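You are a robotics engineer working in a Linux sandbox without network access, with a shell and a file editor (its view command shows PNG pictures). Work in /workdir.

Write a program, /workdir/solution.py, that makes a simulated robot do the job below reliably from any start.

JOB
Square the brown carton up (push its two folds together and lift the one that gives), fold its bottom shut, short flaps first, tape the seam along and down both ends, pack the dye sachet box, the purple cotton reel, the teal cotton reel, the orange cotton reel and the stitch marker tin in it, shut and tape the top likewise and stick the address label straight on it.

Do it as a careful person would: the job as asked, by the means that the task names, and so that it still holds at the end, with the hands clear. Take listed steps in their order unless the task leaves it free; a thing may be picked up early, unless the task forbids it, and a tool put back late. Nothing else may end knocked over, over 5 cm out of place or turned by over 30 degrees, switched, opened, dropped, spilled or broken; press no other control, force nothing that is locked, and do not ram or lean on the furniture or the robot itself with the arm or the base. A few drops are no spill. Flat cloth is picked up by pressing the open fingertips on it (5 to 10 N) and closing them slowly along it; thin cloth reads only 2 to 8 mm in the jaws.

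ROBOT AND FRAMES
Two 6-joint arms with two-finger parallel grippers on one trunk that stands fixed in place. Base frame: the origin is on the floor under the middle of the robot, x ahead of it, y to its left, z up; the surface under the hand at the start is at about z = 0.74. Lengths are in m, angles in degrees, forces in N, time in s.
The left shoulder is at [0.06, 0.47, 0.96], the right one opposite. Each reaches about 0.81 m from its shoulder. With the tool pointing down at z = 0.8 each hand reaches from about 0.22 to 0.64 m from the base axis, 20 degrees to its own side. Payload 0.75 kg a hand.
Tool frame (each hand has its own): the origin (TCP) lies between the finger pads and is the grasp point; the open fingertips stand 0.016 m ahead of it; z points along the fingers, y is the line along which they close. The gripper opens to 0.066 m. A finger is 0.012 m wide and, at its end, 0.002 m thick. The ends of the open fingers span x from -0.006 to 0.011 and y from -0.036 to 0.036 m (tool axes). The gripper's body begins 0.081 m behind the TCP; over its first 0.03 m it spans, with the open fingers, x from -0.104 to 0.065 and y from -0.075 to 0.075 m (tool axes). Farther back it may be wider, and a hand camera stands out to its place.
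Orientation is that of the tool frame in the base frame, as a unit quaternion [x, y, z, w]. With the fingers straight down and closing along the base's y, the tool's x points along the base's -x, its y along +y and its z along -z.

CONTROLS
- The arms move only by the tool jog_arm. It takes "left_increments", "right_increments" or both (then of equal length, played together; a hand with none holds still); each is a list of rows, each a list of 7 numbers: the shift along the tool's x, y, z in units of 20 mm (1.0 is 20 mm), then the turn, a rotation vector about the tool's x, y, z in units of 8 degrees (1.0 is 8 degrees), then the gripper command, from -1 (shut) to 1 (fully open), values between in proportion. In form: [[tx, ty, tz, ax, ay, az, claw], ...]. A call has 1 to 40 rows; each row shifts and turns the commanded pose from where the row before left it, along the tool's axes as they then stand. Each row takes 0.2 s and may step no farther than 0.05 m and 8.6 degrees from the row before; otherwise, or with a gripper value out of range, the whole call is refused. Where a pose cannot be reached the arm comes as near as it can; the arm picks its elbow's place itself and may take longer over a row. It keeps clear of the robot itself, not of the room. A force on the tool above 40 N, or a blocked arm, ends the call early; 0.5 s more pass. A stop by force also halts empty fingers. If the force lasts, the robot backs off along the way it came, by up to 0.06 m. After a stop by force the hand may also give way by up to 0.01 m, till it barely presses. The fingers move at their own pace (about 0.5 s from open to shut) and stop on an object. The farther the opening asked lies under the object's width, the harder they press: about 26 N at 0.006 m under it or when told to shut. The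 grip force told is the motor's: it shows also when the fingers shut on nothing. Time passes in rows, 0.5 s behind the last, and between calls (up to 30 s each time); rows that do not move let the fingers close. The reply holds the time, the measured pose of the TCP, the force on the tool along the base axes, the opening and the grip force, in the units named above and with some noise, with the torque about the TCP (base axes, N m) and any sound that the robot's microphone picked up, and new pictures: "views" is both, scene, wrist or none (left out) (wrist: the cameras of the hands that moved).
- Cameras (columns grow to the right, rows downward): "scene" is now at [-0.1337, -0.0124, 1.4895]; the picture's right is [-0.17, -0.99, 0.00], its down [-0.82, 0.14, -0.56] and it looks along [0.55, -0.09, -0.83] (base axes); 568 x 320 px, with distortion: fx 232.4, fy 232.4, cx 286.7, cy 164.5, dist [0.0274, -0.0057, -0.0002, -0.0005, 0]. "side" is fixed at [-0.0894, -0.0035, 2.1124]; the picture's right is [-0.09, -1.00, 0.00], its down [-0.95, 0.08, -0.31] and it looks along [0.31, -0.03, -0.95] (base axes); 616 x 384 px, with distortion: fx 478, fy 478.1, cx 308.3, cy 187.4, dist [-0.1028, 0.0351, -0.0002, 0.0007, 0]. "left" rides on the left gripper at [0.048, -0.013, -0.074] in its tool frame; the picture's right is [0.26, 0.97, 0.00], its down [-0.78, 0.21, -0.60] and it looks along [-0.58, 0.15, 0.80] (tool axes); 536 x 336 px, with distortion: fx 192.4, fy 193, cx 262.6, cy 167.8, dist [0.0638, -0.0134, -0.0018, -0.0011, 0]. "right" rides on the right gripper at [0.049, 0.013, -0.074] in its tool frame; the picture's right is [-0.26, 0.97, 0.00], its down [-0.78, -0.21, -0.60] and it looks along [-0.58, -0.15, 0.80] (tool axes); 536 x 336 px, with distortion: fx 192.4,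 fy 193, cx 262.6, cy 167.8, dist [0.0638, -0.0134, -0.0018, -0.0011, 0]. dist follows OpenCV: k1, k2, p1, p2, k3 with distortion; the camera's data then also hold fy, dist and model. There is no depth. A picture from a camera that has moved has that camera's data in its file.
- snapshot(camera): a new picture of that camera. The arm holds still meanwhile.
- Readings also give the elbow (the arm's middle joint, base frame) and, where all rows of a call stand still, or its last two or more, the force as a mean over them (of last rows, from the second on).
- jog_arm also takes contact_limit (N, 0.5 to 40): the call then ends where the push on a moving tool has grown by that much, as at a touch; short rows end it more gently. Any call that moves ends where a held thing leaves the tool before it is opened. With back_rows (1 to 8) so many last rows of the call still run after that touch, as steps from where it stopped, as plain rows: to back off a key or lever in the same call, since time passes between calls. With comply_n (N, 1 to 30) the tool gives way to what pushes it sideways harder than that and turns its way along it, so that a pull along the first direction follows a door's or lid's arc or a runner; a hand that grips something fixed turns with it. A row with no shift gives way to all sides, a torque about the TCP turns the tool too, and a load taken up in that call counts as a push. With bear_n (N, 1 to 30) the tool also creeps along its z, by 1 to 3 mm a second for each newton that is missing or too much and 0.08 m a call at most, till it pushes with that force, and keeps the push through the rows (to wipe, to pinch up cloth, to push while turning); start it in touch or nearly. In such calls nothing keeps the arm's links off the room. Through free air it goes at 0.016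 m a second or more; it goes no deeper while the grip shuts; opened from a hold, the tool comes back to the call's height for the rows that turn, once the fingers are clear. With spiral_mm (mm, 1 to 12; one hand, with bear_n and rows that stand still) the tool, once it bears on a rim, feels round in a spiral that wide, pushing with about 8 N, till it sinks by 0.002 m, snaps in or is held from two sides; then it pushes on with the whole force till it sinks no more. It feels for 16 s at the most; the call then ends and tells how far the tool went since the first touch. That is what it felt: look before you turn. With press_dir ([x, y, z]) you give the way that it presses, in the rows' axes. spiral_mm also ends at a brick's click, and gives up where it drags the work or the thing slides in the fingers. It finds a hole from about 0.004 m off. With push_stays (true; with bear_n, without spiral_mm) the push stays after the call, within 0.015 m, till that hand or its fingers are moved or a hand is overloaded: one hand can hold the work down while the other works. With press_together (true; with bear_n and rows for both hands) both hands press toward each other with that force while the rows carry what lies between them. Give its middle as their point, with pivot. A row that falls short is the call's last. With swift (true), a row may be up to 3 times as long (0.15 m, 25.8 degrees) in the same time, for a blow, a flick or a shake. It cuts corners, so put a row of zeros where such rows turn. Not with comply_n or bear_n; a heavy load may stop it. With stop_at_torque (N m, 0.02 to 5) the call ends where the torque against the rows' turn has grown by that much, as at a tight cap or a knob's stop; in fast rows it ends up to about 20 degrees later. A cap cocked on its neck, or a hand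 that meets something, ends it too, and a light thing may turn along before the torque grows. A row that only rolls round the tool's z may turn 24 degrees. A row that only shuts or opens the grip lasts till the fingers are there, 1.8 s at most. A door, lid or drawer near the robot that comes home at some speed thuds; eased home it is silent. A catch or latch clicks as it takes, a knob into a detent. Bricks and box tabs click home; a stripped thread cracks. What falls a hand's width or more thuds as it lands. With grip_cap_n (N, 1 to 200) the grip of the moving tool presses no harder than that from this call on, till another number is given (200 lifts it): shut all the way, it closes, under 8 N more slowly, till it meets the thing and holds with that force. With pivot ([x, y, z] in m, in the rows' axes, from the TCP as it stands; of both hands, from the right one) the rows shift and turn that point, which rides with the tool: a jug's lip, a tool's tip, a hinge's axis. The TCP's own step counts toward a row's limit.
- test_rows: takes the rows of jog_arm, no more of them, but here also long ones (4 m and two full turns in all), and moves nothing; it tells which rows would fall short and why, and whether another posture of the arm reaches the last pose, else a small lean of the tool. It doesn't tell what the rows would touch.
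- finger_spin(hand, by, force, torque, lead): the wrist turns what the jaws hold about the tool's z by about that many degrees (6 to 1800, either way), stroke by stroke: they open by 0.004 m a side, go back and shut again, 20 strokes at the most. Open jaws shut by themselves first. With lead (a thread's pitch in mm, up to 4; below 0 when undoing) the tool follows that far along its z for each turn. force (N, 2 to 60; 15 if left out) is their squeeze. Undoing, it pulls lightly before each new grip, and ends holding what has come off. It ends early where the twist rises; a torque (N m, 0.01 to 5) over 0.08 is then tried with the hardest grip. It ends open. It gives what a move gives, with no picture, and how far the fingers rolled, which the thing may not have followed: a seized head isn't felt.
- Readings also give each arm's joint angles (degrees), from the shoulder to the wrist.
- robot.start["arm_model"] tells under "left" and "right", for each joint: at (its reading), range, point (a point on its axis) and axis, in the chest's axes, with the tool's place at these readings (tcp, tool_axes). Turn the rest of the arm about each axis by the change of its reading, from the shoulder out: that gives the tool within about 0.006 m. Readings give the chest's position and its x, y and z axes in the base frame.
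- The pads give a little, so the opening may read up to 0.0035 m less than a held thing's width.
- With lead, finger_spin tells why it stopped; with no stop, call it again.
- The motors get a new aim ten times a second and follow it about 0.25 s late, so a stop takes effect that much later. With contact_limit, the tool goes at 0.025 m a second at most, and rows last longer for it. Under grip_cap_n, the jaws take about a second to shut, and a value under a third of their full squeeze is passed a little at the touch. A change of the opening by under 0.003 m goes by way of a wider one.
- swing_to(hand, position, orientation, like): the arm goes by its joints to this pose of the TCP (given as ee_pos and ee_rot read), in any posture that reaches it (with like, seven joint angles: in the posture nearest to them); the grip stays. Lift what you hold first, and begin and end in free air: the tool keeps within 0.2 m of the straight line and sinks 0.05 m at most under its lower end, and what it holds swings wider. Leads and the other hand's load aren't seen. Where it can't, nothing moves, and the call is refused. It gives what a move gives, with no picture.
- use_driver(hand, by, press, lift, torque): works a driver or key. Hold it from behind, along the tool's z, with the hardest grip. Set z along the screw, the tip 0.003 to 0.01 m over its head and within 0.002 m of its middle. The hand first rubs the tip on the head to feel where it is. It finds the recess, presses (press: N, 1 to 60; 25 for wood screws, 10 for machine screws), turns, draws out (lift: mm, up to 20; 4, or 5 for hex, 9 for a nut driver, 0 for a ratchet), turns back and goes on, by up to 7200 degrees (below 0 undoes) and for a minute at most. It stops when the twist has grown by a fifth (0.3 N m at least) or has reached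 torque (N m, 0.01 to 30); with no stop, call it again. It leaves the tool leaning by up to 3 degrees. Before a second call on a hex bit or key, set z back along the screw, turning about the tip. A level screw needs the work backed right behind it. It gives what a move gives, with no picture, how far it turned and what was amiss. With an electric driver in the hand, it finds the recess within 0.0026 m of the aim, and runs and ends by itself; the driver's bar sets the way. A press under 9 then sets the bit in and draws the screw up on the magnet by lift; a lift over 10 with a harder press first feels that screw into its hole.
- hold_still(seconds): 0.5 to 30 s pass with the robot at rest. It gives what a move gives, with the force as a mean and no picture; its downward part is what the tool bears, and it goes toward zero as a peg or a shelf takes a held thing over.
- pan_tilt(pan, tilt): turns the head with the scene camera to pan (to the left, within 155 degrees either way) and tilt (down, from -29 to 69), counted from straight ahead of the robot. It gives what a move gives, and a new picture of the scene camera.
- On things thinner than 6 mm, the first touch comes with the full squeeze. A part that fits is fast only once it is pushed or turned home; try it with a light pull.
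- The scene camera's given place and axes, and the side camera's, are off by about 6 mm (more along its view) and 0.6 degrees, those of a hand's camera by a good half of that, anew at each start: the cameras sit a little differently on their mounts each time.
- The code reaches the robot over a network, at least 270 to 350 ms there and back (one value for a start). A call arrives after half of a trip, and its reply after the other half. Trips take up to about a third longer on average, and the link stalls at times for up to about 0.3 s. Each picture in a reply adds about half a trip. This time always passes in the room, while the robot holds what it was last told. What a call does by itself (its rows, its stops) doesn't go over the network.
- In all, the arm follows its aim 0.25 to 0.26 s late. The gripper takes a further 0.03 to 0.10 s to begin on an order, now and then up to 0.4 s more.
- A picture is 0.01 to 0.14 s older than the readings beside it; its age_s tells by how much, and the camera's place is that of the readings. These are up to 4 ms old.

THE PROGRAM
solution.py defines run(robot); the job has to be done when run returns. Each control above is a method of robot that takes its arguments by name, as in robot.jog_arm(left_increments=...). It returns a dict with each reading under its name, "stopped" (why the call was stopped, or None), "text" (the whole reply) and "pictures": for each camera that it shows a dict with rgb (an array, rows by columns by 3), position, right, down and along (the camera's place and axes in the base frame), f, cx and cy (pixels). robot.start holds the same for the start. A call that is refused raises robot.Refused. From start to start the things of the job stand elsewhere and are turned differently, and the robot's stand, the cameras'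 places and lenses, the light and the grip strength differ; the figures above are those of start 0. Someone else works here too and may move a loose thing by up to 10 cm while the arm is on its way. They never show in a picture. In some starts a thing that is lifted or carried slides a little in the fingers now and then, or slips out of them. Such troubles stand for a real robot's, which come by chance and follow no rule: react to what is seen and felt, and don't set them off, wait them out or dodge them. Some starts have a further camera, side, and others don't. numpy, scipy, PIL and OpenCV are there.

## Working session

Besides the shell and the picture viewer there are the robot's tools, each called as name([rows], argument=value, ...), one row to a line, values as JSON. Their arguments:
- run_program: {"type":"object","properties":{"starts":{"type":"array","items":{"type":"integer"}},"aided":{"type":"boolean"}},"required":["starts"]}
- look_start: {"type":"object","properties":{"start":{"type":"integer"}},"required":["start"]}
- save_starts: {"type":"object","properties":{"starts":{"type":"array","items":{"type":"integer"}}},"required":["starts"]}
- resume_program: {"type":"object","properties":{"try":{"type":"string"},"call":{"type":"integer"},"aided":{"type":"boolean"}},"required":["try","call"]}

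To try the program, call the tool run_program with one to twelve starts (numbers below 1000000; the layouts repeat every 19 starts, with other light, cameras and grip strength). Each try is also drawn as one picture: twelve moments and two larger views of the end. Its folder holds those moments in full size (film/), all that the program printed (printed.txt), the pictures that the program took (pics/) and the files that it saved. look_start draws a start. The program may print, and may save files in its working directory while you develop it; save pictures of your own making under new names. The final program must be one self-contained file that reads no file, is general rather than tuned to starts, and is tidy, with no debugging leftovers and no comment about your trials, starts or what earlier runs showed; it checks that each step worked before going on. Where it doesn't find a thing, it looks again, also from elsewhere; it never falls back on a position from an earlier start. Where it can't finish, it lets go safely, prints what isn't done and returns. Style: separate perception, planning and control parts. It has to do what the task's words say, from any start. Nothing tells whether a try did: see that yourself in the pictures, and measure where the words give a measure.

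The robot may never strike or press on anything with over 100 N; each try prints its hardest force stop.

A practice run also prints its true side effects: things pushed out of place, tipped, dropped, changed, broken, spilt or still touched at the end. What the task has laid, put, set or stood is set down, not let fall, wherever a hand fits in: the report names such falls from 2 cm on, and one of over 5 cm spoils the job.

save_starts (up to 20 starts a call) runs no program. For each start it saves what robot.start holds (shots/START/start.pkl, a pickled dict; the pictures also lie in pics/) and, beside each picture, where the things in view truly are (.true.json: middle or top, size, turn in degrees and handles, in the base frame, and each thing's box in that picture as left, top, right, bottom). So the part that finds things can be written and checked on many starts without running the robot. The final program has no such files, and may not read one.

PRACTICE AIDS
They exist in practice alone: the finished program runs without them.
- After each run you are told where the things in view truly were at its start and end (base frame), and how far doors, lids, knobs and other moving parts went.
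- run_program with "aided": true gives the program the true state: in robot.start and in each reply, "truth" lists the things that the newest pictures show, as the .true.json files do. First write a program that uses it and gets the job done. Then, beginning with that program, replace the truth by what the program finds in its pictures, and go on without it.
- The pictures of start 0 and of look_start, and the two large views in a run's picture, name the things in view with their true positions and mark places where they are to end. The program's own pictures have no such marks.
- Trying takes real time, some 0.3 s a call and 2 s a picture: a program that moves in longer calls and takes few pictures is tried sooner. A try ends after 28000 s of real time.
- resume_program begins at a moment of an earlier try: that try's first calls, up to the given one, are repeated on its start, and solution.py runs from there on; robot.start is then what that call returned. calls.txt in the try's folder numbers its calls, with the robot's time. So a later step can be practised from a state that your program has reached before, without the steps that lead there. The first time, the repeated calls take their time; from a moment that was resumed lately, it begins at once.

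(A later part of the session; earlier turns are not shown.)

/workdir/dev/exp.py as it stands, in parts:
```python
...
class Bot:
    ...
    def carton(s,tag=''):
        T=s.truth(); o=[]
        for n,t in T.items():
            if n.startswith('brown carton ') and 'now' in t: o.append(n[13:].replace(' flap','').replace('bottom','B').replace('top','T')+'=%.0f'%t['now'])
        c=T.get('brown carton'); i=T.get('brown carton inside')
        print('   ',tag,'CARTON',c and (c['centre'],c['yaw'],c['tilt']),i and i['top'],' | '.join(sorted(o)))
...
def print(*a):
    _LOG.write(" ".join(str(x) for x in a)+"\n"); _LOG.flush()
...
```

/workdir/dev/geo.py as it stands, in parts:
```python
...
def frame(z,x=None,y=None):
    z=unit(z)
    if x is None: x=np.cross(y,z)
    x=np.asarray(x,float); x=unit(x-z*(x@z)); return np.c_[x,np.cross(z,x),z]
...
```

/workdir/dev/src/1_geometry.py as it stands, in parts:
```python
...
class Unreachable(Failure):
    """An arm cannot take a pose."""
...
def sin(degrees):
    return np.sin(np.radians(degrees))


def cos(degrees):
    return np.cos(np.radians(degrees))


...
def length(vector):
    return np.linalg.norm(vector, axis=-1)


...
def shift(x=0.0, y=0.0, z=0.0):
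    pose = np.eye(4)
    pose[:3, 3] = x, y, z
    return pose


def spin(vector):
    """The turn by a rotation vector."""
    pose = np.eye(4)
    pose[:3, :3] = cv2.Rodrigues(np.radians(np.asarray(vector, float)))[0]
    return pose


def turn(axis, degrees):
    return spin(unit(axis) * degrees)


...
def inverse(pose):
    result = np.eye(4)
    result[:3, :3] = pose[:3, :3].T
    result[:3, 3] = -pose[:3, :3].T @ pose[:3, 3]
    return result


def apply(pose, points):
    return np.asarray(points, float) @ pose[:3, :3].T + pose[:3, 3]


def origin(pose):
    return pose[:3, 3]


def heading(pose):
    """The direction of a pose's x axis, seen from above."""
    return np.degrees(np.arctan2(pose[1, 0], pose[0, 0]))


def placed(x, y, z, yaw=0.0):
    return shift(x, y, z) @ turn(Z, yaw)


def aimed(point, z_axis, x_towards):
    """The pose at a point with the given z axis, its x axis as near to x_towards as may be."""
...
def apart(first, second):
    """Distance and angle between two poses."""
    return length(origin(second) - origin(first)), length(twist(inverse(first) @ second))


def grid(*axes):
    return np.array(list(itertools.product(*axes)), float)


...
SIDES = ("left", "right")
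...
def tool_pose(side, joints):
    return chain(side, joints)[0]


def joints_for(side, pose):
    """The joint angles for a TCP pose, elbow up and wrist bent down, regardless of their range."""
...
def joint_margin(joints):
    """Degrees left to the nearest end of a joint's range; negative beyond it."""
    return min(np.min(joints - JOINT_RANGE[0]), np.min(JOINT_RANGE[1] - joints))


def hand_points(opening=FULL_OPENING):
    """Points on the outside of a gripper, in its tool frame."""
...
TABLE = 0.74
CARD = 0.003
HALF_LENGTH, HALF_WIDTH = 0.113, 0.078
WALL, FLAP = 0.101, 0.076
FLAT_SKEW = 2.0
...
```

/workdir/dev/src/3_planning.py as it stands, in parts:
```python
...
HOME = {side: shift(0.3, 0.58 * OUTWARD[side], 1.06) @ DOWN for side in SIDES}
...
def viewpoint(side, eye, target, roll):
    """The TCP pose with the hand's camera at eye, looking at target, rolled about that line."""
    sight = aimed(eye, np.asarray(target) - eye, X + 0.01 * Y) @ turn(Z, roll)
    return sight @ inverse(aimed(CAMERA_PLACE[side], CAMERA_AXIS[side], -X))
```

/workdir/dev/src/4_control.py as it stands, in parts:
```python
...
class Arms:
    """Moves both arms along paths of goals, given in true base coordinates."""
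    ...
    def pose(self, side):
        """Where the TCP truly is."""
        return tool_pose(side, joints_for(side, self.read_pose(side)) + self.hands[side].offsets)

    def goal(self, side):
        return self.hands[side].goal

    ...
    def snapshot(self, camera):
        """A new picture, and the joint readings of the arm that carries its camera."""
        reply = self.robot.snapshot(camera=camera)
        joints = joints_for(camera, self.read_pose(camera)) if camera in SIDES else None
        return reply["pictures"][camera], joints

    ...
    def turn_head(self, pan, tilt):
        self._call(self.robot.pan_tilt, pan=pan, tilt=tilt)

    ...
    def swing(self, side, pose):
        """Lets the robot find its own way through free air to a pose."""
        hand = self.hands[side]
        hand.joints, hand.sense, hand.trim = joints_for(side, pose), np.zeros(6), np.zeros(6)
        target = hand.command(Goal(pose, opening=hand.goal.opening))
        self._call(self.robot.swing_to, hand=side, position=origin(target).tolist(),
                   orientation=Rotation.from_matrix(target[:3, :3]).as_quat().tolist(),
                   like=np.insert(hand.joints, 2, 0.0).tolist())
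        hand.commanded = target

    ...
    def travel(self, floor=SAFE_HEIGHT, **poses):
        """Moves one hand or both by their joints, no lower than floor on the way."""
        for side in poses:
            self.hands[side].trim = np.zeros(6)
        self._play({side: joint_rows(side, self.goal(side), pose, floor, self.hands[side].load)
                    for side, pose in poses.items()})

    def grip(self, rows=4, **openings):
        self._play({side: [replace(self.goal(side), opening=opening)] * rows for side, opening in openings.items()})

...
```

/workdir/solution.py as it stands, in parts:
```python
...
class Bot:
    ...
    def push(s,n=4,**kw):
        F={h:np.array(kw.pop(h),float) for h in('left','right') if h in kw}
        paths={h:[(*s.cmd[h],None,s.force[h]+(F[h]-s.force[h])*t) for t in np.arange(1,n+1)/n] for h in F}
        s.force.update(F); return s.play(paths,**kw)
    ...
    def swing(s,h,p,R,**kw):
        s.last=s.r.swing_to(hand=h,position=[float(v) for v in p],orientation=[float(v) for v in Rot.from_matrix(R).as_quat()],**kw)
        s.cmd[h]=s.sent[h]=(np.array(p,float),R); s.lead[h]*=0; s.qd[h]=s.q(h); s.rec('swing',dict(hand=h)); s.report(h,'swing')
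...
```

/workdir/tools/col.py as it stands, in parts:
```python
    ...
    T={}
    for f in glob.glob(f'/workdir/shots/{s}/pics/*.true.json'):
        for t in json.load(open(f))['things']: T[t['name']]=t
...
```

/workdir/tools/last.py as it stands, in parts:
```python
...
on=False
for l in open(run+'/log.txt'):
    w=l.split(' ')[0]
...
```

```bash
cd /workdir/dev/src && cat >> 1_geometry.py <<'E'


@dataclass(frozen=True)
class Box:
    """A block, by the pose of its middle and its half sizes."""
    pose: np.ndarray
    half: np.ndarray

    def corners(self):
        return apply(self.pose, grid((-1, 1), (-1, 1), (-1, 1)) * self.half)

    def distance(self, points):
        """How far points are from the block; negative inside it."""
        beyond = np.abs(apply(inverse(self.pose), points)) - self.half
        return length(np.maximum(beyond, 0)) + np.minimum(beyond.max(axis=-1), 0)

    def hit(self, eye, points):
        """Which of the rays from eye through the points meet the block."""
        local = inverse(self.pose)
        start = apply(local, eye)
        rays = apply(local, points) - start + 1e-12
        near, far = (-self.half - start) / rays, (self.half - start) / rays
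        return np.minimum(near, far).max(axis=-1) < np.maximum(near, far).min(axis=-1)


def block(pose, size):
    """A block of the given size that stands on a pose."""
    return Box(pose @ shift(z=size[2] / 2), np.array(size) / 2)


@dataclass(frozen=True)
class Carton:
    """The carton as a tube of four walls with a flap at both ends of each.

    Its frame has x along the long walls and z through the tube. Skew is the angle between
    a long and a short wall. The flaps of the upper (+z) and lower end are listed for the
    walls at -y, +x, +y, -x, by how far they are folded in.
    """
    pose: np.ndarray
    skew: float = 90.0
    upper: tuple = (0.0, 0.0, 0.0, 0.0)
    lower: tuple = (0.0, 0.0, 0.0, 0.0)

    @property
    def rim(self):
        """The frame in the middle of the upper end, level with the outside of its shut flaps."""
        return self.pose @ shift(z=WALL / 2 + CARD / 2)

    def folds(self):
        """The four folds between the walls, at mid-height and on the inside, in the carton's frame."""
        long, short = (HALF_LENGTH - CARD) * X, (HALF_WIDTH - CARD) * (cos(self.skew) * X + sin(self.skew) * Y)
        return np.array([-long - short, long - short, long + short, -long + short])

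    def panels(self):
        folds, boxes = self.folds(), []
        for index, (start, end) in enumerate(zip(folds, np.roll(folds, -1, axis=0))):
            span = length(end - start)
            wall = self.pose @ aimed((start + end) / 2, Z, end - start) @ shift(y=-CARD / 2)
            boxes.append(Box(wall, np.array([span, CARD, WALL]) / 2))
            hinge = WALL / 2 - CARD * (index % 2)
            for way, angle in ((1, self.upper[index]), (-1, self.lower[index])):
                flap = wall @ shift(z=way * hinge) @ turn(X, -way * angle) @ shift(z=way * FLAP / 2)
                boxes.append(Box(flap, np.array([span - 2 * CARD, CARD, FLAP]) / 2))
        return boxes


def lying_carton(x, y, yaw, skew=FLAT_SKEW):
    """The tube lying on a long wall, with the middle of that wall at (x, y)."""
    across = HALF_WIDTH - CARD
    return Carton(placed(x, y, TABLE + CARD, yaw) @ shift(across * cos(skew), 0, across * sin(skew)) @ turn(X, 90), skew)
E
cat > 2_perception.py <<'E'


# ======================================================================================
# Perception
# ======================================================================================

TABLE_COLOUR = np.array([0.8, 0.92, 1.0])
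WORKTOP = grid(np.arange(0.24, 0.5, 0.01), np.arange(-0.5, 0.3, 0.01), (TABLE,))


def ramp(value, low, high):
    """0 at low and 1 at high, linear between them."""
    return np.clip((value - low) / (high - low), 0, 1).astype(np.float32)


class Shot:
    """One picture with its camera. Until calibrated, the camera is where the robot says."""

    def __init__(self, name, picture, joints=None):
        self.name, self.joints, self.rgb = name, joints, picture["rgb"]
        self.pose = aimed(picture["position"], picture["along"], np.array(picture["right"]))
        self.mount = self.pose if joints is None else inverse(tool_pose(name, joints)) @ self.pose
        self.focal = np.array([picture["f"], picture.get("fy", picture["f"])])
        self.centre = np.array([picture["cx"], picture["cy"]])
        self.distortion = picture.get("dist", (0.0,) * 5)
        self.gains = np.ones(3)

    @property
    def eye(self):
        return origin(self.pose)

    def locate(self, offsets, mount_error):
        """Moves the camera to where the arm's joint offsets and the error of its mount put it."""
        carrier = np.eye(4) if self.joints is None else tool_pose(self.name, self.joints + offsets)
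        self.pose = carrier @ self.mount @ shift(*mount_error[:3]) @ spin(mount_error[3:])

    def project(self, points):
        local = (points - self.eye) @ self.pose[:3, :3]
        x, y = np.moveaxis(local[..., :2] / np.maximum(local[..., 2:], 1e-3), -1, 0)
        k1, k2, p1, p2, k3 = self.distortion
        r2 = np.minimum(x * x + y * y, 3.5)
        radial = 1 + r2 * (k1 + r2 * (k2 + r2 * k3))
        bent = [x * radial + 2 * p1 * x * y + p2 * (r2 + 2 * x * x), y * radial + p1 * (r2 + 2 * y * y) + 2 * p2 * x * y]
        return np.stack(bent, axis=-1) * self.focal + self.centre

    def shows(self, points):
        pixels = self.project(points)
        inside = np.all((pixels >= 1) & (pixels <= np.array(self.rgb.shape[1::-1]) - 2), axis=-1)
        return inside & ((points - self.eye) @ self.pose[:3, 2] > 0.02)

    def read(self, channel, pixels):
        """A channel's values at the given pixels, of any array shape."""
        table = np.float32(pixels).reshape(-1, pixels.shape[-2], 2)
        values = cv2.remap(channel, table, None, cv2.INTER_LINEAR, borderMode=cv2.BORDER_REPLICATE)
        return values.reshape(pixels.shape[:-1] + channel.shape[2:])

    def at(self, channel, points):
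        """A channel's values at points in space; 0 where they are out of the picture."""
        return self.read(channel, self.project(points)) * self.shows(points)

    def table_colour(self):
        """The colour that the bare table has in this picture."""
        colours = self.read(np.float32(self.rgb), self.project(WORKTOP[self.shows(WORKTOP)]))
        total = colours.sum(axis=1)
        pale = (total > 0.7 * np.percentile(total, 80)) & (colours[:, 0] - colours[:, 2] < 0.07 * total)
        return np.median(colours[pale], axis=0)

    @cached_property
    def colour(self):
        """The picture, smoothed and balanced so that the table has its true colour."""
        return cv2.GaussianBlur(np.float32(self.rgb * self.gains), (0, 0), 0.7)

    @cached_property
    def light(self):
        return self.colour.mean(axis=2)

    @cached_property
    def warmth(self):
        """About 0.2 on card, 0 on white and grey, and -0.07 on the table."""
        return (self.colour[..., 0] - self.colour[..., 2]) / (3 * self.light + 0.15)

    @cached_property
    def card(self):
        """1 on card, -1 on other light things, 0 on dark ones, which may hide card."""
        return ramp(self.warmth, 0.06, 0.12) * ramp(self.light, 0.1, 0.2) \
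            - ramp(self.warmth, 0.08, 0.02) * ramp(self.light, 0.45, 0.6)


# ---- Finding a shape in views from above ---------------------------------------------

class Chart:
    """A square grid of cells on a level plane, onto which pictures and shapes are drawn."""

    def __init__(self, centre, half, cell):
        self.centre, self.cell, self.middle = np.array(centre, float), cell, int(round(half / cell))
        steps = np.arange(-self.middle, self.middle + 1) * cell
        self.points = self.centre + np.stack([*np.meshgrid(steps, steps), np.zeros((len(steps),) * 2)], axis=-1)

    def shadow(self, boxes, eye):
        """The cells that blocks cover as seen from eye."""
        mask = np.zeros(self.points.shape[:2], np.uint8)
        for box in boxes:
            rays = box.corners() - eye
            spots = eye + rays * ((self.centre[2] - eye[2]) / np.minimum(rays[:, 2], -0.02))[:, None]
            cells = ((spots - self.centre)[:, :2] / self.cell + self.middle) * 16
            cv2.fillConvexPoly(mask, cv2.convexHull(np.int32(np.round(cells))), 1, shift=4)
        return np.float32(mask)


def correlate(values, template):
    return cv2.filter2D(values, -1, template, borderType=cv2.BORDER_CONSTANT)


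def search_carton(shots, carton, radius, turns):
    """The carton shifted by up to radius and turned by one of the turns to where most card shows."""
    centre = origin(carton.pose)
    chart, stencil = Chart(centre, 0.3 + radius, 0.005), Chart(centre, 0.3, 0.005)
    views = [shot.at(shot.card, chart.points) for shot in shots]
    within = length(chart.points - centre) <= radius
    best = (-np.inf, carton)
    for angle in turns:
        turned = replace(carton, pose=placed(*centre, angle) @ shift(*-centre) @ carton.pose)
        panels, score = turned.panels(), 0
        for shot, view in zip(shots, views):
            inside = stencil.shadow(panels, shot.eye)
            border = cv2.dilate(inside, np.ones((9, 9))) - inside
            score = score + correlate(view, (inside - border) / max(inside.sum(), 1))
        cell = np.unravel_index(np.argmax(np.where(within, score, -np.inf)), within.shape)
        if score[cell] > best[0]:
            best = (score[cell], replace(turned, pose=shift(*chart.points[cell] - centre) @ turned.pose))
    return best[1]


# ---- Fitting a model of blocks to the outline of the card ----------------------------

def edge_points(boxes, spacing=0.008):
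    """Points along the long edges of blocks: the block's index, the point in its frame, the edge's axis."""
    index, local, axis = [], [], []
    for number, box in enumerate(boxes):
        for along in np.flatnonzero(box.half > spacing):
            shares = [(-1, 1)] * 3
            shares[along] = np.linspace(-0.9, 0.9, int(2 * box.half[along] / spacing))
            points = grid(*shares) * box.half
            index += [number] * len(points)
            axis += [along] * len(points)
            local.append(points)
    return np.array(index), np.vstack(local), np.array(axis)


def place_points(boxes, index, local):
    poses = np.array([box.pose for box in boxes])[index]
    return np.einsum("nij,nj->ni", poses[:, :3, :3], local) + poses[:, :3, 3]


@dataclass
class Outline:
    """Points of a model's outline in a picture, and where along its normals the card was seen to end."""
    index: np.ndarray
    local: np.ndarray
    normal: np.ndarray
    seen: np.ndarray

    def misfit(self, shot, boxes):
        """In pixels."""
        return np.sum((shot.project(place_points(boxes, self.index, self.local)) - self.seen) * self.normal, axis=1)


def trace_outline(shot, boxes, reach):
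    """Looks for the end of the card within reach pixels of the model's outline."""
    index, local, axis = edge_points(boxes)
    points = place_points(boxes, index, local)
    poses = np.array([box.pose for box in boxes])[index]
    outward = np.cross(points - shot.eye, poses[np.arange(len(axis)), :3, axis])
    outward *= (np.sign(np.sum(outward * (points - poses[:, :3, 3]), axis=1)) / (length(outward) + 1e-9))[:, None]
    pixel = length(points - shot.eye)[:, None] / shot.focal[0]
    keep = shot.shows(points)
    for probe, box in itertools.product((points + 0.0002 * outward, points + 4 * pixel * outward), boxes):
        keep &= ~box.hit(shot.eye, probe)
    if not keep.any():
        return Outline(index[keep], local[keep], np.zeros((0, 2)), np.zeros((0, 2)))
    start = shot.project(points[keep])
    tangent = shot.project(points[keep] + 1e-3 * poses[np.arange(len(axis)), :3, axis][keep]) - start
    normal = tangent[:, ::-1] * (-1, 1) / (length(tangent)[:, None] + 1e-9)
    normal *= np.sign(np.sum((shot.project((points + 1e-3 * outward)[keep]) - start) * normal, axis=1))[:, None]
    steps = np.arange(-reach - 3, reach + 4)
    lines = start[:, None] + steps[:, None] * normal[:, None]
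    warmth, card = shot.read(shot.warmth, lines), shot.read(shot.card, lines)
    slope = warmth[:, 2:-4] - warmth[:, 4:-2]
    merit = slope * (card[:, :-6] > 0.5) * (card[:, 6:] < -0.5) * (1 - 0.5 * np.abs(steps[3:-3]) / reach)
    row, best = np.arange(len(start)), np.clip(merit.argmax(axis=1), 1, 2 * reach - 1)
    before, peak, after = (slope[row, best + step] for step in (-1, 0, 1))
    fine = np.clip(0.5 * (before - after) / np.minimum(before - 2 * peak + after, -1e-6), -0.5, 0.5)
    found = merit[row, best] > 0.02
    seen = start + (best - reach + fine)[:, None] * normal
    return Outline(index[keep][found], local[keep][found], normal[found], seen[found])


def fit_outline(shots, build, spread, reaches, noise=4.0):
    """The parameters that bring a model's outline onto the card's in all pictures.

    build(parameters) returns the model's blocks and may move the cameras. The parameters
    start at 0 and are expected to be within spread. Returns them, and for each picture
    the misfits of its outline points.
    """
    x = np.zeros(len(spread))
    for reach in reaches:
        boxes = build(x * spread)
        outlines = [trace_outline(shot, boxes, reach) for shot in shots]

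        def misfits(values):
            model = build(values * spread)
            return [outline.misfit(shot, model) for shot, outline in zip(shots, outlines)]

        first = np.concatenate(misfits(x))
        slopes = np.column_stack([np.concatenate(misfits(x + 0.01 * axis)) - first for axis in np.eye(len(x))]) / 0.01
        step = np.zeros(len(x))
        for scale in np.geomspace(reach, max(0.7, reach / 6), 6):
            weighted = slopes.T / (noise**2 * (1 + ((first + slopes @ step) / scale)**2))
            step = -np.linalg.solve(weighted @ slopes + np.eye(len(x)), weighted @ first + x)
        x += step
    return x * spread, misfits(x)


def agreement(shots, carton):
    """The share of card among what shows of the carton's model, and of other things just outside it."""
    chart = Chart(origin(carton.pose), 0.3, 0.003)
    panels, inner, outer = carton.panels(), [], []
    for shot in shots:
        view, inside = shot.at(shot.card, chart.points), chart.shadow(panels, shot.eye)
        inner.append(view[cv2.erode(inside, np.ones((3, 3))) > 0])
        outer.append(-view[cv2.dilate(inside, np.ones((13, 13))) > cv2.dilate(inside, np.ones((5, 5)))])
    return tuple(np.sum(values > 0.5) / max(np.sum(np.abs(values) > 0.5), 50) for values in map(np.concatenate, (inner, outer)))


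def nudged(carton, x, y, yaw):
    """The carton shifted on the table and turned about its middle."""
    centre = origin(carton.pose)
    return replace(carton, pose=placed(*centre + (x, y, 0), yaw) @ shift(*-centre) @ carton.pose)


# ---- Calibration ---------------------------------------------------------------------

@dataclass
class Calibration:
    """How the arms' joints and the cameras differ from what the robot tells, and the cameras' colour gains."""
    offsets: dict = field(default_factory=lambda: {name: np.zeros(6) for name in SIDES + ("scene",)})
    mounts: dict = field(default_factory=lambda: {name: np.zeros(6) for name in SIDES + ("scene",)})
    gains: dict = field(default_factory=dict)

    def balance(self, shots):
        """Sets the gains of the shots' cameras from the colour of the table."""
        for name in {shot.name for shot in shots}:
            self.gains[name] = TABLE_COLOUR / np.median([shot.table_colour() for shot in shots if shot.name == name], axis=0)

    def correct(self, shot):
        shot.locate(self.offsets[shot.name], self.mounts[shot.name])
        shot.gains = self.gains.get(shot.name, shot.gains)
        return shot

    def solve(self, shots, flat):
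        """Fits offsets and mounts to the flat carton's outline; returns that carton and the misfits."""
        joint, mount = [1.3] * 6, [0.003] * 3 + [0.35] * 3
        spread = np.array([0.02, 0.02, 3] + 2 * (joint + mount) + [0.006] * 3 + [0.6] * 3)

        def build(values):
            self.offsets["left"], self.mounts["left"], self.offsets["right"], self.mounts["right"], \
                self.mounts["scene"] = values[3:].reshape(5, 6)
            for shot in shots:
                self.correct(shot)
            return nudged(flat, *values[:3]).panels()

        values, misfits = fit_outline(shots, build, spread, (30, 18, 10, 5, 3))
        return nudged(flat, *values[:3]), misfits
E
cd /workdir && cat > tools/lib.py <<'E'
# shared by the offline tools: the program's parts, and access to recorded runs
import sys,glob,os,pickle,json,time
for _f in sorted(glob.glob('/workdir/dev/src/[1-5]_*.py')): exec(compile(open(_f).read(),_f,'exec'))
np.set_printoptions(precision=4,suppress=True,linewidth=200)
def truth_of(s):
    T={}
    for f in glob.glob(f'/workdir/shots/{s}/pics/*.true.json'):
        for t in json.load(open(f))['things']: T[t['name']]=t
    return T
def readpose(r,h):
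    p=shift(*r[h+'_ee_pos']); p[:3,:3]=Rotation.from_quat(r[h+'_ee_rot']).as_matrix(); return p
def show(ims,cols=3,scale=1,name='a'):
    h=max(i.shape[0] for i in ims); w=max(i.shape[1] for i in ims)
    ims=[np.pad(i if i.ndim==3 else np.dstack([i]*3),((0,h-i.shape[0]),(0,w-i.shape[1]),(0,0))) for i in ims]
    cols=min(cols,len(ims))
    while len(ims)%cols: ims.append(ims[0]*0)
    m=np.vstack([np.hstack(ims[i:i+cols]) for i in range(0,len(ims),cols)]).astype(np.uint8)
    cv2.imwrite(f'/workdir/view/{name}.png',cv2.resize(m,None,fx=scale,fy=scale,interpolation=cv2.INTER_AREA if scale<1 else cv2.INTER_CUBIC)[...,::-1])
def draw(shot,boxes,k=1,im=None,col=(0,255,0)):
    if im is None: im=cv2.resize(shot.rgb,None,fx=k,fy=k,interpolation=cv2.INTER_CUBIC)
    i,l,a=edge_points(boxes,0.004); P=place_points(boxes,i,l); P=P[shot.shows(P)]
    for u in (shot.project(P)+0.5)*k: im[int(u[1]),int(u[0])]=col
    return im
E
cat > tools/t_cal.py <<'E'
exec(open('/workdir/tools/lib.py').read())
rng=np.random.default_rng(1)
for run in sorted(glob.glob('runs/042*')):
    L=pickle.load(open(run+'/log.pkl','rb')); T={t['name']:t for t in L[3]['r']['truth']}
    c=T['brown carton']; S={'scene':[],'left':[],'right':[]}
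    for i,e in enumerate(L):
        if not e['pics'] or i<4 or e['name']=='swing': continue
        for h,p in e['pics'].items():
            if h=='scene' or (h in SIDES and e['name']=='snap'): S[h].append(Shot(h,p,joints_for(h,readpose(e['r'],h)) if h in SIDES else None))
    print(run,{k:len(v) for k,v in S.items()},c['centre'],c['yaw'])
    cal=Calibration(); cal.balance(sum(S.values(),[])); print(cal.gains)
    sc=cal.correct(S['scene'][0]); t=time.time()
    flat=search_carton([sc],lying_carton(0.35,-0.15,-90),0.22,np.arange(-30,31,4)); print('coarse',origin(flat.pose),heading(flat.pose),time.time()-t,'true',origin(lying_carton(*c['centre'][:2],c['yaw']).pose))
    full=Calibration(gains=cal.gains); f,m=full.solve(sum(S.values(),[]),flat)
    print('full',origin(f.pose),heading(f.pose),np.round([np.median(abs(x)) for x in m],1),[len(x) for x in m]); print(full.offsets,full.mounts)
    for n in(3,5,8):
        E=[]
        for k in range(3):
            sub=[sc]+[s for h in SIDES for s in rng.choice(S[h],n,replace=False)]; cc=Calibration(gains=cal.gains); t=time.time(); g,m=cc.solve(sub,flat)
            for h in SIDES:
                for s in S[h]:
                    a=inverse(f.pose)@tool_pose(h,s.joints+full.offsets[h]); b=inverse(g.pose)@tool_pose(h,s.joints+cc.offsets[h]); E.append(apart(a,b))
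        print(n,'err mm/deg median',np.median(E,0)*[1000,1],'max',np.max(E,0)*[1000,1],'t',round(time.time()-t,1))
for s in sum(S.values(),[]): full.correct(s)
show([draw(s,f.panels()) for s in [sc]+S['left'][:3]+S['right'][:2]])
E
python3 tools/t_cal.py
```

```text
runs/042_start15 {'scene': 1, 'left': 22, 'right': 22} [0.442, -0.045, 0.742] -90.0
{'right': array([0.0052, 0.0053, 0.0053]), 'scene': array([0.0055, 0.0055, 0.0054]), 'left': array([0.0058, 0.0058, 0.0058])}
coarse [ 0.45   -0.12    0.7456] -88.0 0.0655069351196289 true [ 0.442  -0.12    0.7456]
full [ 0.4378 -0.121   0.7456] -90.04706556106693 [0.2 0.2 0.1 0.3 0.1 0.2 0.1 0.3 0.2 0.1 0.2 0.3 0.3 0.2 0.1 0.2 0.1 0.2 0.1 0.1 0.2 0.1 0.2 0.2 0.2 0.1 0.3 0.1 0.2 0.2 0.3 0.3 0.3 0.2 0.1 0.2 0.1 0.2 0.1 0.3 0.2 0.2 0.2 0.2 0.3] [153, 109, 99, 104, 78, 125, 101, 184, 88, 121, 159, 62, 98, 92, 124, 88, 98, 121, 90, 70, 121, 87, 114, 93, 113, 71, 116, 136, 149, 130, 99, 121, 196, 81, 173, 80, 100, 107, 64, 117, 99, 90, 79, 112, 99]
{'left': array([-0.0394, -0.0779,  0.2625,  0.5425,  0.477 ,  0.9654]), 'right': array([ 0.7466,  0.2347, -0.0223, -1.8772,  1.2143, -1.8708]), 'scene': array([0., 0., 0., 0., 0., 0.])} {'left': array([ 0.0002, -0.0011, -0.0004, -0.0105, -0.1261, -0.1822]), 'right': array([ 0.0009,  0.0018,  0.009 , -0.3737,  0.1775, -0.0489]), 'scene': array([ 0.0003,  0.0021,  0.0023, -0.4084,  0.0624,  0.034 ])}
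3 err mm/deg median [2.6159 0.4665] max [6.0921 0.9449] t 0.4
5 err mm/deg median [1.0916 0.1598] max [5.5791 0.6689] t 0.5
8 err mm/deg median [0.6414 0.125 ] max [1.2138 0.2494] t 0.8
runs/042_start2 {'scene': 1, 'left': 22, 'right': 22} [0.374, -0.109, 0.742] -90.0
{'right': array([0.005 , 0.0052, 0.0054]), 'scene': array([0.004 , 0.0048, 0.0053]), 'left': array([0.0041, 0.0044, 0.0046])}
coarse [ 0.385  -0.17    0.7456] -88.0 0.054322242736816406 true [ 0.374  -0.184   0.7456]
full [ 0.3711 -0.1819  0.7456] -89.28169793489283 [0.2 0.2 0.1 0.5 0.3 0.4 0.1 0.2 0.2 0.2 0.2 0.2 0.4 0.3 0.2 0.1 0.2 0.2 0.1 0.2 0.1 0.1 0.2 0.2 0.2 0.2 0.3 0.2 0.2 0.1 0.2 0.3 0.4 0.5 0.2 0.1 0.2 0.2 0.2 0.3 0.5 0.3 0.2 0.2 0.1] [207, 123, 109, 160, 120, 81, 74, 225, 131, 98, 97, 82, 129, 125, 94, 93, 107, 95, 80, 99, 66, 155, 150, 90, 117, 61, 90, 154, 101, 70, 99, 109, 77, 71, 111, 106, 120, 103, 112, 121, 91, 93, 107, 113, 72]
{'left': array([ 0.0789,  0.0716, -0.5082, -0.5716,  2.3394, -0.2784]), 'right': array([ 0.6532,  0.1154, -0.0827, -0.3479,  0.2597,  0.5131]), 'scene': array([0., 0., 0., 0., 0., 0.])} {'left': array([-0.0038,  0.0001, -0.0014,  0.0203, -0.063 ,  0.0358]), 'right': array([ 0.0008,  0.0003,  0.0013, -0.11  , -0.0899, -0.032 ]), 'scene': array([ 0.0032,  0.0025, -0.0027, -0.3256,  0.5926,  0.0938])}
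3 err mm/deg median [1.4897 0.2184] max [3.3642 0.7429] t 0.4
5 err mm/deg median [1.0023 0.1249] max [1.8164 0.4007] t 0.6
8 err mm/deg median [0.4947 0.0939] max [1.8697 0.2948] t 0.9
```

View /workdir/view/a.png

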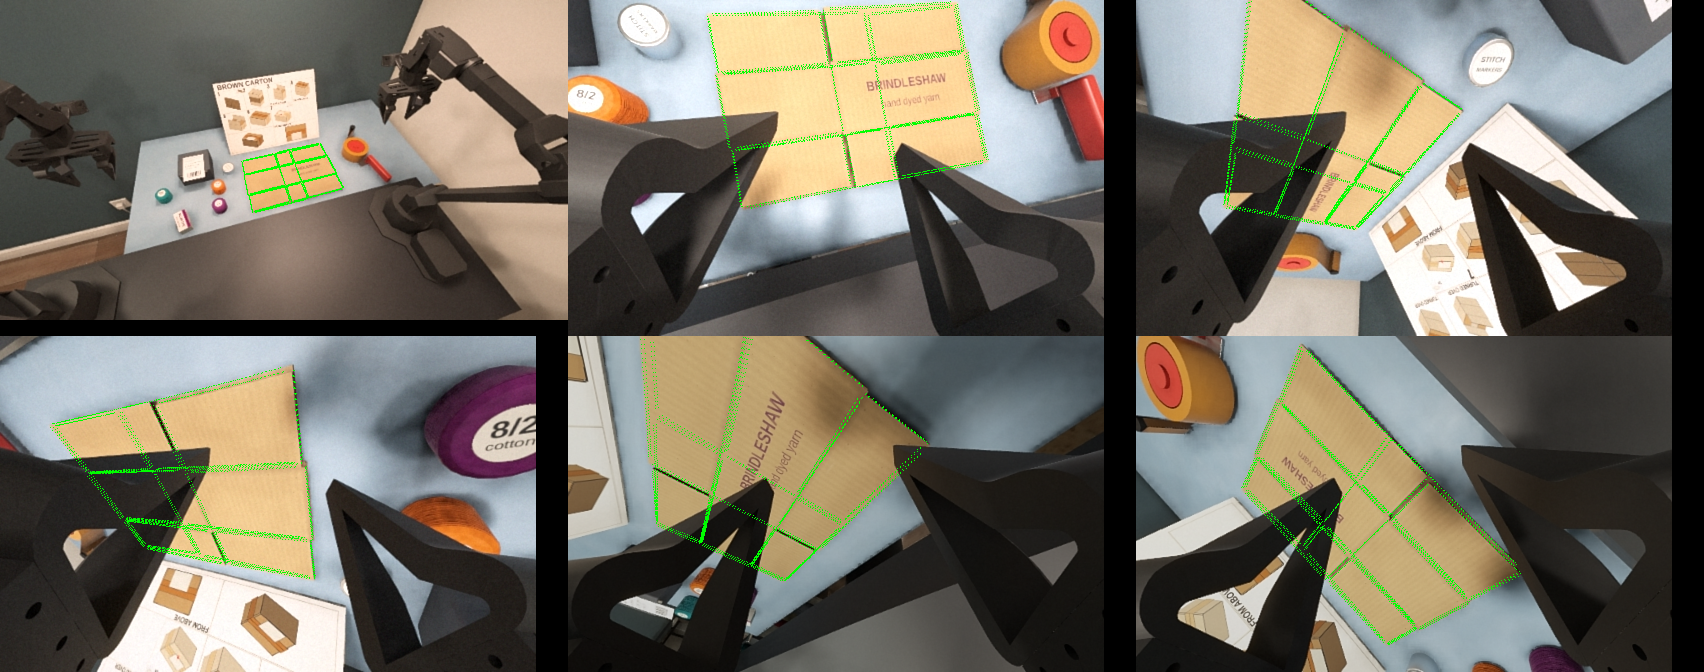

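```bash
cd /workdir/dev/src && cat >> 3_planning.py <<'E'


def calibration_poses(side, target, count=8):
    """Poses that see the target from postures as different as may be, in an order with short ways."""
    poses = []
    for x, y, z, roll in grid((0.2, 0.28, 0.36), (-0.06, 0.04, 0.14, 0.24), (0.98, 1.06), range(0, 360, 30)):
        pose = viewpoint(side, np.array([x, target[1] + y * OUTWARD[side], z]), target, roll)
        hand = apply(pose, hand_points())
        if joint_margin(joints_for(side, pose)) > 12 and hand[:, 2].min() > 0.89 and hand[:, 0].max() < 0.5:
            poses.append(pose)
    if len(poses) < count:
        raise Unreachable(f"the {side} hand cannot look at the carton")
    joints = np.array([joints_for(side, pose) for pose in poses]) * (1, 1, 1, 1, 1, 0.5)
    home = joints_for(side, HOME[side]) * (1, 1, 1, 1, 1, 0.5)
    chosen = [np.argmin(length(joints - home))]
    while len(chosen) < count:
        chosen.append(np.argmax(length(joints[:, None] - joints[chosen]).min(axis=1)))
    order = min(itertools.permutations(chosen),
                key=lambda way: np.abs(np.diff([home, *joints[list(way)], home], axis=0)).max(axis=1).sum())
    return [poses[index] for index in order]


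def lookout(side, target, eyes, obstacles=(), near=None):
    """The pose nearest to near that sees the target from the first of the eyes that allows one."""
    near = joints_for(side, HOME[side] if near is None else near)
    for eye in eyes:
        poses = [viewpoint(side, np.array(eye, float), target, roll) for roll in range(0, 360, 15)]
        poses = [pose for pose in poses if joint_margin(joints_for(side, pose)) > 3
                 and all(box.distance(apply(pose, hand_points())).min() > 0.02 for box in obstacles)]
        if poses:
            return min(poses, key=lambda pose: length(joints_for(side, pose) - near))
    raise Unreachable(f"the {side} hand cannot look at {np.round(target, 2)}")
E
cat > 5_job.py <<'E'


# ======================================================================================
# The job
# ======================================================================================

HEAD = (-10.0, 52.0)


class Job:
    def __init__(self, robot):
        self.arms = Arms(robot)
        self.calibration = Calibration()
        self.carton = None

    def look(self, camera):
        return self.calibration.correct(Shot(camera, *self.arms.snapshot(camera)))

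    def survey(self):
        arms = self.arms
        for side in SIDES:
            arms.swing(side, HOME[side])
        arms.grip(rows=1, left=FULL_OPENING, right=FULL_OPENING)
        arms.turn_head(*HEAD)
        shots = [self.look("scene")]
        self.calibration.balance(shots)
        flat = search_carton([self.calibration.correct(shots[0])], lying_carton(0.35, -0.1, -90), 0.25, range(-40, 41, 4))
        middle = origin(flat.pose)
        for side in SIDES:
            beside = np.array([0.38, middle[1] + 0.37 * OUTWARD[side], TABLE])
            poses = calibration_poses(side, middle + 0.04 * OUTWARD[side] * Y)
            for pose in poses + [lookout(side, beside, [beside + (-0.1, 0, 0.32)])]:
                arms.travel(**{side: pose})
                shots.append(self.look(side))
            arms.travel(**{side: HOME[side]})
        self.calibration.balance(shots)
        self.carton, misfits = self.calibration.solve(shots, flat)

    def steps(self):
        return [("survey", self.survey)]
E
cat > /workdir/dev/harness.py <<'E'


# ---- development harness (not part of the final program) ----
import pickle, base64, traceback, sys, time as _time, builtins
np.set_printoptions(precision=4, suppress=True, linewidth=220)
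_LOG = open("log.txt", "w")
def say(*a):
    _LOG.write(" ".join(str(x) for x in a) + "\n"); _LOG.flush()
def _pack(o):
    if isinstance(o, (_Rec,)): return None
    if isinstance(o, dict): return {k: _pack(v) for k, v in o.items() if k != "pictures"}
    if isinstance(o, (list, tuple, set)): return type(o)(_pack(v) for v in o)
    if type(o).__name__ in globals() and hasattr(o, "__dict__"): return {"__c": type(o).__name__, "d": _pack(vars(o))}
    return o
def _unpack(o):
    if isinstance(o, dict) and "__c" in o:
        x = object.__new__(globals()[o["__c"]]); x.__dict__.update(_unpack(o["d"])); return x
    if isinstance(o, dict): return {k: _unpack(v) for k, v in o.items()}
    if isinstance(o, (list, tuple, set)): return type(o)(_unpack(v) for v in o)
    return o
def _carton(T):
    o = [n[13:].replace(" flap", "").replace("bottom", "B").replace("top", "T").replace(" wall", "W").replace("front ", "f").replace("back ", "b").replace("left ", "l").replace("right ", "r") + "=%.0f" % t["now"] for n, t in T.items() if n.startswith("brown carton ") and "now" in t and abs(t["now"]) > 1.5]
    c, i = T.get("brown carton"), T.get("brown carton inside")
    return (f"in {i['top']} yaw {i['yaw']} " if i else "") + (f"tilt {c['tilt']} " if c else "") + " ".join(sorted(o))
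class _Rec:
    def __init__(s, robot, n):
        s.robot, s.start, s.Refused, s.n, s.log, s.job, s.last = robot, robot.start, robot.Refused, n, [], None, robot.start
    def __getattr__(s, name):
        def call(**kw):
            if WATCH and name == "jog_arm": kw.setdefault("views", WATCH)
            s.n += 1
            try: r = getattr(s.robot, name)(**kw)
            except s.Refused as e: say(s.n, "REFUSED", name, e); raise
            s.last = r
            f = sys._getframe(1); where = []
            while f and len(where) < 2:
                if not f.f_code.co_qualname.startswith(("Arms", "run", "_", "<")) and "<" not in f.f_code.co_name: where.append(f"{f.f_code.co_name}:{f.f_lineno}")
                f = f.f_back
            pics = {c: dict(p, rgb=cv2.imencode(".png", p["rgb"])[1].tobytes()) for c, p in (r.get("pictures") or {}).items()}
            job = s.job
            s.log.append(dict(n=s.n, name=name, where=where, r={k: v for k, v in r.items() if k != "pictures"}, pics=pics,
                              cal=job and _pack(job.calibration), goal=job and {h: _pack(job.arms.goal(h)) for h in SIDES}))
            line = f"{s.n} t{r['time_s']:.0f} {where[0] if where else ''} {name[:4]}"
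            if name == "snapshot": line += " " + kw["camera"]
            for h in SIDES:
                if job and (h + "_increments" in kw or kw.get("hand") == h):
                    job.arms.reading = r; p, g = job.arms.pose(h), job.arms.goal(h).pose
                    line += f" | {h[0]} {np.round(origin(p), 3)} e{np.round((origin(p) - origin(g)) * 1000).astype(int)} r{apart(p, g)[1]:.1f}"
                    if job.arms.goal(h).push.any(): line += f" F{np.round(r[h + '_wrist_force']).astype(int)} T{length(r[h + '_wrist_torque']):.2f}"
                    if job.arms.goal(h).opening < 0.065: line += f" o{r[h + '_opening']:.4f}"
            say(line)
            for l in r["text"].split("\n"):
                if not l.startswith(("time_s", "left_", "right_", "chest", "head", "left joints", "right joints", "stops so")) and l.strip() and l != "stopped: None": say("    TEXT", l[:200])
            T = {t["name"]: t for t in r.get("truth", [])}
            if pics and T and _carton(T) != getattr(s, "_said", None) and _carton(T): s._said = _carton(T); say("      TRUE", s._said)
            return r
        call.__name__ = name
        return call
def print(*a):
    say("PRINT", *a); builtins.print(*a)
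def run(robot):
    state = _unpack(pickle.loads(base64.b64decode(STATE))) if STATE else None
    rec = _Rec(robot, state["n"] if state else 0); marks = {}
    if state:
        job = state["job"]; job.arms.robot = rec; job.arms.reading = robot.start
        for k, v in vars(Job(rec)).items(): job.__dict__.setdefault(k, v)
    else: job = Job(rec)
    rec.job = job
    try:
        for k, (name, step) in enumerate(job.steps() + [("end", lambda: None)]):
            if state and k < state["k"]: continue
            marks[k] = dict(k=k, n=rec.n, name=name, job=_pack(job))
            if k >= STOP: break
            say(f"== {k} {name} (call {rec.n})"); step()
        if "extra" in globals(): extra(job)
    except Exception:
        say("EXC", traceback.format_exc()[-1200:])
    finally:
        pickle.dump(dict(log=rec.log, marks=marks, job=_pack(job)), open("log.pkl", "wb"))
E
cat > /workdir/tools/mk.py <<'E'
# mk.py [final] [stop=N] [watch=scene|both] [from=RUN:STEP] [extra=file] -> solution.py
import sys,glob,pickle,base64,py_compile
o=dict(a.split('=') if '=' in a else (a,1) for a in sys.argv[1:])
src=''.join(open(f).read() for f in sorted(glob.glob('/workdir/dev/src/[1-5]_*.py')))
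if 'final' not in o:
    st=None
    if 'from' in o:
        r,k=o['from'].split(':'); run=glob.glob(f'/workdir/runs/{r}*')[0]; m=pickle.load(open(run+'/log.pkl','rb'))['marks'][int(k)]
        st=base64.b64encode(pickle.dumps(m)).decode(); print('resume',run.split('/')[-1],'call',m['n'],'step',m['name'])
    src+=open('/workdir/dev/harness.py').read()+f"\nSTOP={o.get('stop',99)}\nWATCH={o.get('watch')!r}\nSTATE={st!r}\n"
    if 'extra' in o: src+=open(o['extra']).read()
open('/workdir/solution.py','w').write(src); py_compile.compile('/workdir/solution.py',doraise=True)
E
cat >> /workdir/tools/lib.py <<'E'
def _unpack(o):
    if isinstance(o, dict) and "__c" in o:
        x = object.__new__(globals()[o["__c"]]); x.__dict__.update(_unpack(o["d"])); return x
    if isinstance(o, dict): return {k: _unpack(v) for k, v in o.items()}
    if isinstance(o, (list, tuple, set)): return type(o)(_unpack(v) for v in o)
    return o
class Run:
    def __init__(s,name='-'):
        s.dir=sorted(glob.glob('/workdir/runs/*'))[-1] if name=='-' else name if '/' in name else sorted(glob.glob(f'/workdir/runs/{name}*'))[0]
        d=pickle.load(open(s.dir+'/log.pkl','rb')); s.log={e['n']:e for e in d['log']}; s.marks=d['marks']; s.job=_unpack(d['job']); s.name=s.dir.split('/')[-1]
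    def at(s,k): return _unpack(s.marks[k]['job'])
    def shot(s,n,c=None,cal=True):
        e=s.log[n]; c=c or next(iter(e['pics'])); p=dict(e['pics'][c]); p['rgb']=cv2.imdecode(np.frombuffer(p['rgb'],np.uint8),1)
        x=Shot(c,p,joints_for(c,readpose(e['r'],c)) if c in SIDES else None); x.n=n
        return s.job.calibration.correct(x) if cal and c!='side' else x
    def shots(s,a=0,b=9999,cams=None,cal=True): return [s.shot(n,c,cal) for n,e in s.log.items() if a<=n<=b for c in e['pics'] if (c in cams if cams else c!='side')]
    def truth(s,a=0,b=9999): return {t['name']:t for n,e in s.log.items() if a<=n<=b for t in e['r'].get('truth',[])}
E
cat > /workdir/tools/v.py <<'E'
# v.py run first last [cams|none] [n] : log lines and a montage
exec(open('/workdir/tools/lib.py').read())
a=sys.argv[1:]; R=Run(a[0]); lo=int(a[1]) if len(a)>1 else 0; hi=int(a[2]) if len(a)>2 else 9999
on=lo==0
for l in open(R.dir+'/log.txt'):
    w=l.split(' ')[0]
    if w.isdigit(): on=lo<=int(w)<=hi
    if (on and not(' snap ' in l and len(a)>3)) or l.startswith('EXC'): print(l.rstrip()[:200])
cams=a[3].split(',') if len(a)>3 else ['none']
S=R.shots(lo,hi,cams); N=int(a[4]) if len(a)>4 else 12
if len(S)>N: S=[S[i] for i in np.linspace(0,len(S)-1,N).round().astype(int)]
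ims=[]
for s in S:
    im=s.rgb
    if s.name in('scene','side'):
        P=np.array([0.36,-0.1,0.85]); u=s.project(P); k=200/(s.focal[0]/length(s.eye-P)*0.36)
        im=cv2.warpAffine(im,np.array([[k,0,200-u[0]*k],[0,k,130-u[1]*k]]),(400,260),flags=cv2.INTER_CUBIC)
    else: im=cv2.resize(im,(400,251),interpolation=cv2.INTER_AREA)
    im=im.copy(); cv2.putText(im,f'{s.n} {s.name}',(3,14),0,0.5,(255,255,0),1); ims.append(im)
if ims: show(ims,4 if len(ims)>6 else 3)
E
cd /workdir && python3 tools/mk.py
python3 - <<'E'
exec(open('/workdir/tools/lib.py').read())
for y in(-0.1,-0.33):
  for h in SIDES:
    t=time.time(); P=calibration_poses(h,np.array([0.35,y+0.04*OUTWARD[h],0.745])); print(h,time.time()-t,joints_for(h,HOME[h])); print(np.array([np.r_[joints_for(h,p).round(),origin(p).round(2)] for p in P]))
E
```

```text
left 0.39060020446777344 [-24.6236 -18.0616 108.791   -0.      89.2705 -24.6236]
[[  44.     -5.    142.    137.     39.     18.      0.3     0.12    0.99]
 [  38.     12.     96.     39.     79.     -6.      0.29    0.13    0.99]
 [  75.     32.     63.     -8.     56.    132.      0.24   -0.11    0.98]
 [  79.     26.     74.    -28.     92.    -21.      0.24    0.05    0.98]
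 [  89.     51.     43.    -61.     86.   -120.      0.24   -0.11    0.98]
 [  74.     -1.    132.   -141.     24.    -58.      0.24    0.04    0.99]
 [  88.     -2.    124.    -66.     62.    -31.      0.24    0.13    0.99]
 [  61.     11.    104.    -38.     27.   -109.      0.36    0.04    0.98]]
right 0.3916468620300293 [-24.6236 -18.0616 108.791    0.      89.2705 -24.6236]
[[  10.     -2.    115.     30.     91.    -31.      0.29   -0.33    0.99]
 [  21.    -25.    138.     16.     28.   -157.      0.36   -0.33    0.99]
 [  58.    -35.    137.    -23.     68.    -37.      0.23   -0.33    0.99]
 [  81.    -16.    144.    -89.     41.    -90.      0.24   -0.17    0.98]
 [  65.     40.     57.    -38.    107.    -88.      0.36   -0.1     0.97]
 [  50.     27.     71.     18.     96.     54.      0.3    -0.1     0.97]
 [  60.      1.    113.     -9.     34.    152.      0.3    -0.09    0.97]
 [   8.    -24.    145.     73.     33.    117.      0.36   -0.32    0.99]]
left 0.3929605484008789 [-24.6236 -18.0616 108.791   -0.      89.2705 -24.6236]
[[  79.     22.    105.   -145.     30.    -47.      0.23   -0.1     1.  ]
 [  89.     32.     81.    -79.     57.    -55.      0.24   -0.1     1.  ]
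 [  77.     43.     59.    -55.     32.   -117.      0.3    -0.19    0.98]
 [  65.     35.     57.     28.     69.     29.      0.23   -0.1     0.99]
 [  62.     47.     51.     33.     28.    137.      0.36   -0.19    0.98]
 [  65.     22.     95.     84.     28.     24.      0.23   -0.1     0.99]
 [  70.     20.    104.    154.     20.    -17.      0.23   -0.1     1.  ]
 [  47.     48.     53.     72.     67.     48.      0.35   -0.11    0.99]]
right 0.39653444290161133 [-24.6236 -18.0616 108.791    0.      89.2705 -24.6236]
[[ -10.     -3.    115.     10.     96.    -43.      0.29   -0.48    0.98]
 [ -45.     16.    111.     54.    106.     40.      0.36   -0.55    0.99]
 [ -87.    -21.    152.     59.     94.     64.      0.24   -0.56    1.  ]
 [ -16.    -49.    155.     33.     34.    158.      0.3    -0.48    0.98]
 [  15.    -19.    130.     27.     62.     63.      0.3    -0.32    0.97]
 [  73.     -2.    127.    -41.     97.    -28.      0.24   -0.33    0.98]
 [  70.    -49.    159.    -56.     45.   -146.      0.24   -0.32    0.98]
 [ -43.    -46.    143.     16.     64.   -149.      0.23   -0.56    0.99]]
```

```bash
cd /workdir && python3 - <<'E'
import re
f='dev/src/3_planning.py'; s=open(f).read()
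s=s.replace("""        hand = apply(pose, hand_points())
        if joint_margin(joints_for(side, pose)) > 12 and hand[:, 2].min() > 0.89 and hand[:, 0].max() < 0.5:
""","""        hand, joints = apply(pose, hand_points()), joints_for(side, pose)
        easy = joint_margin(joints) > 12 and joints[2] < 135 and abs(joints[3]) < 110
        if easy and hand[:, 2].min() > 0.89 and hand[:, 0].max() < 0.5:
""")
open(f,'w').write(s)
E
python3 tools/mk.py
```

```text
(no output)
```

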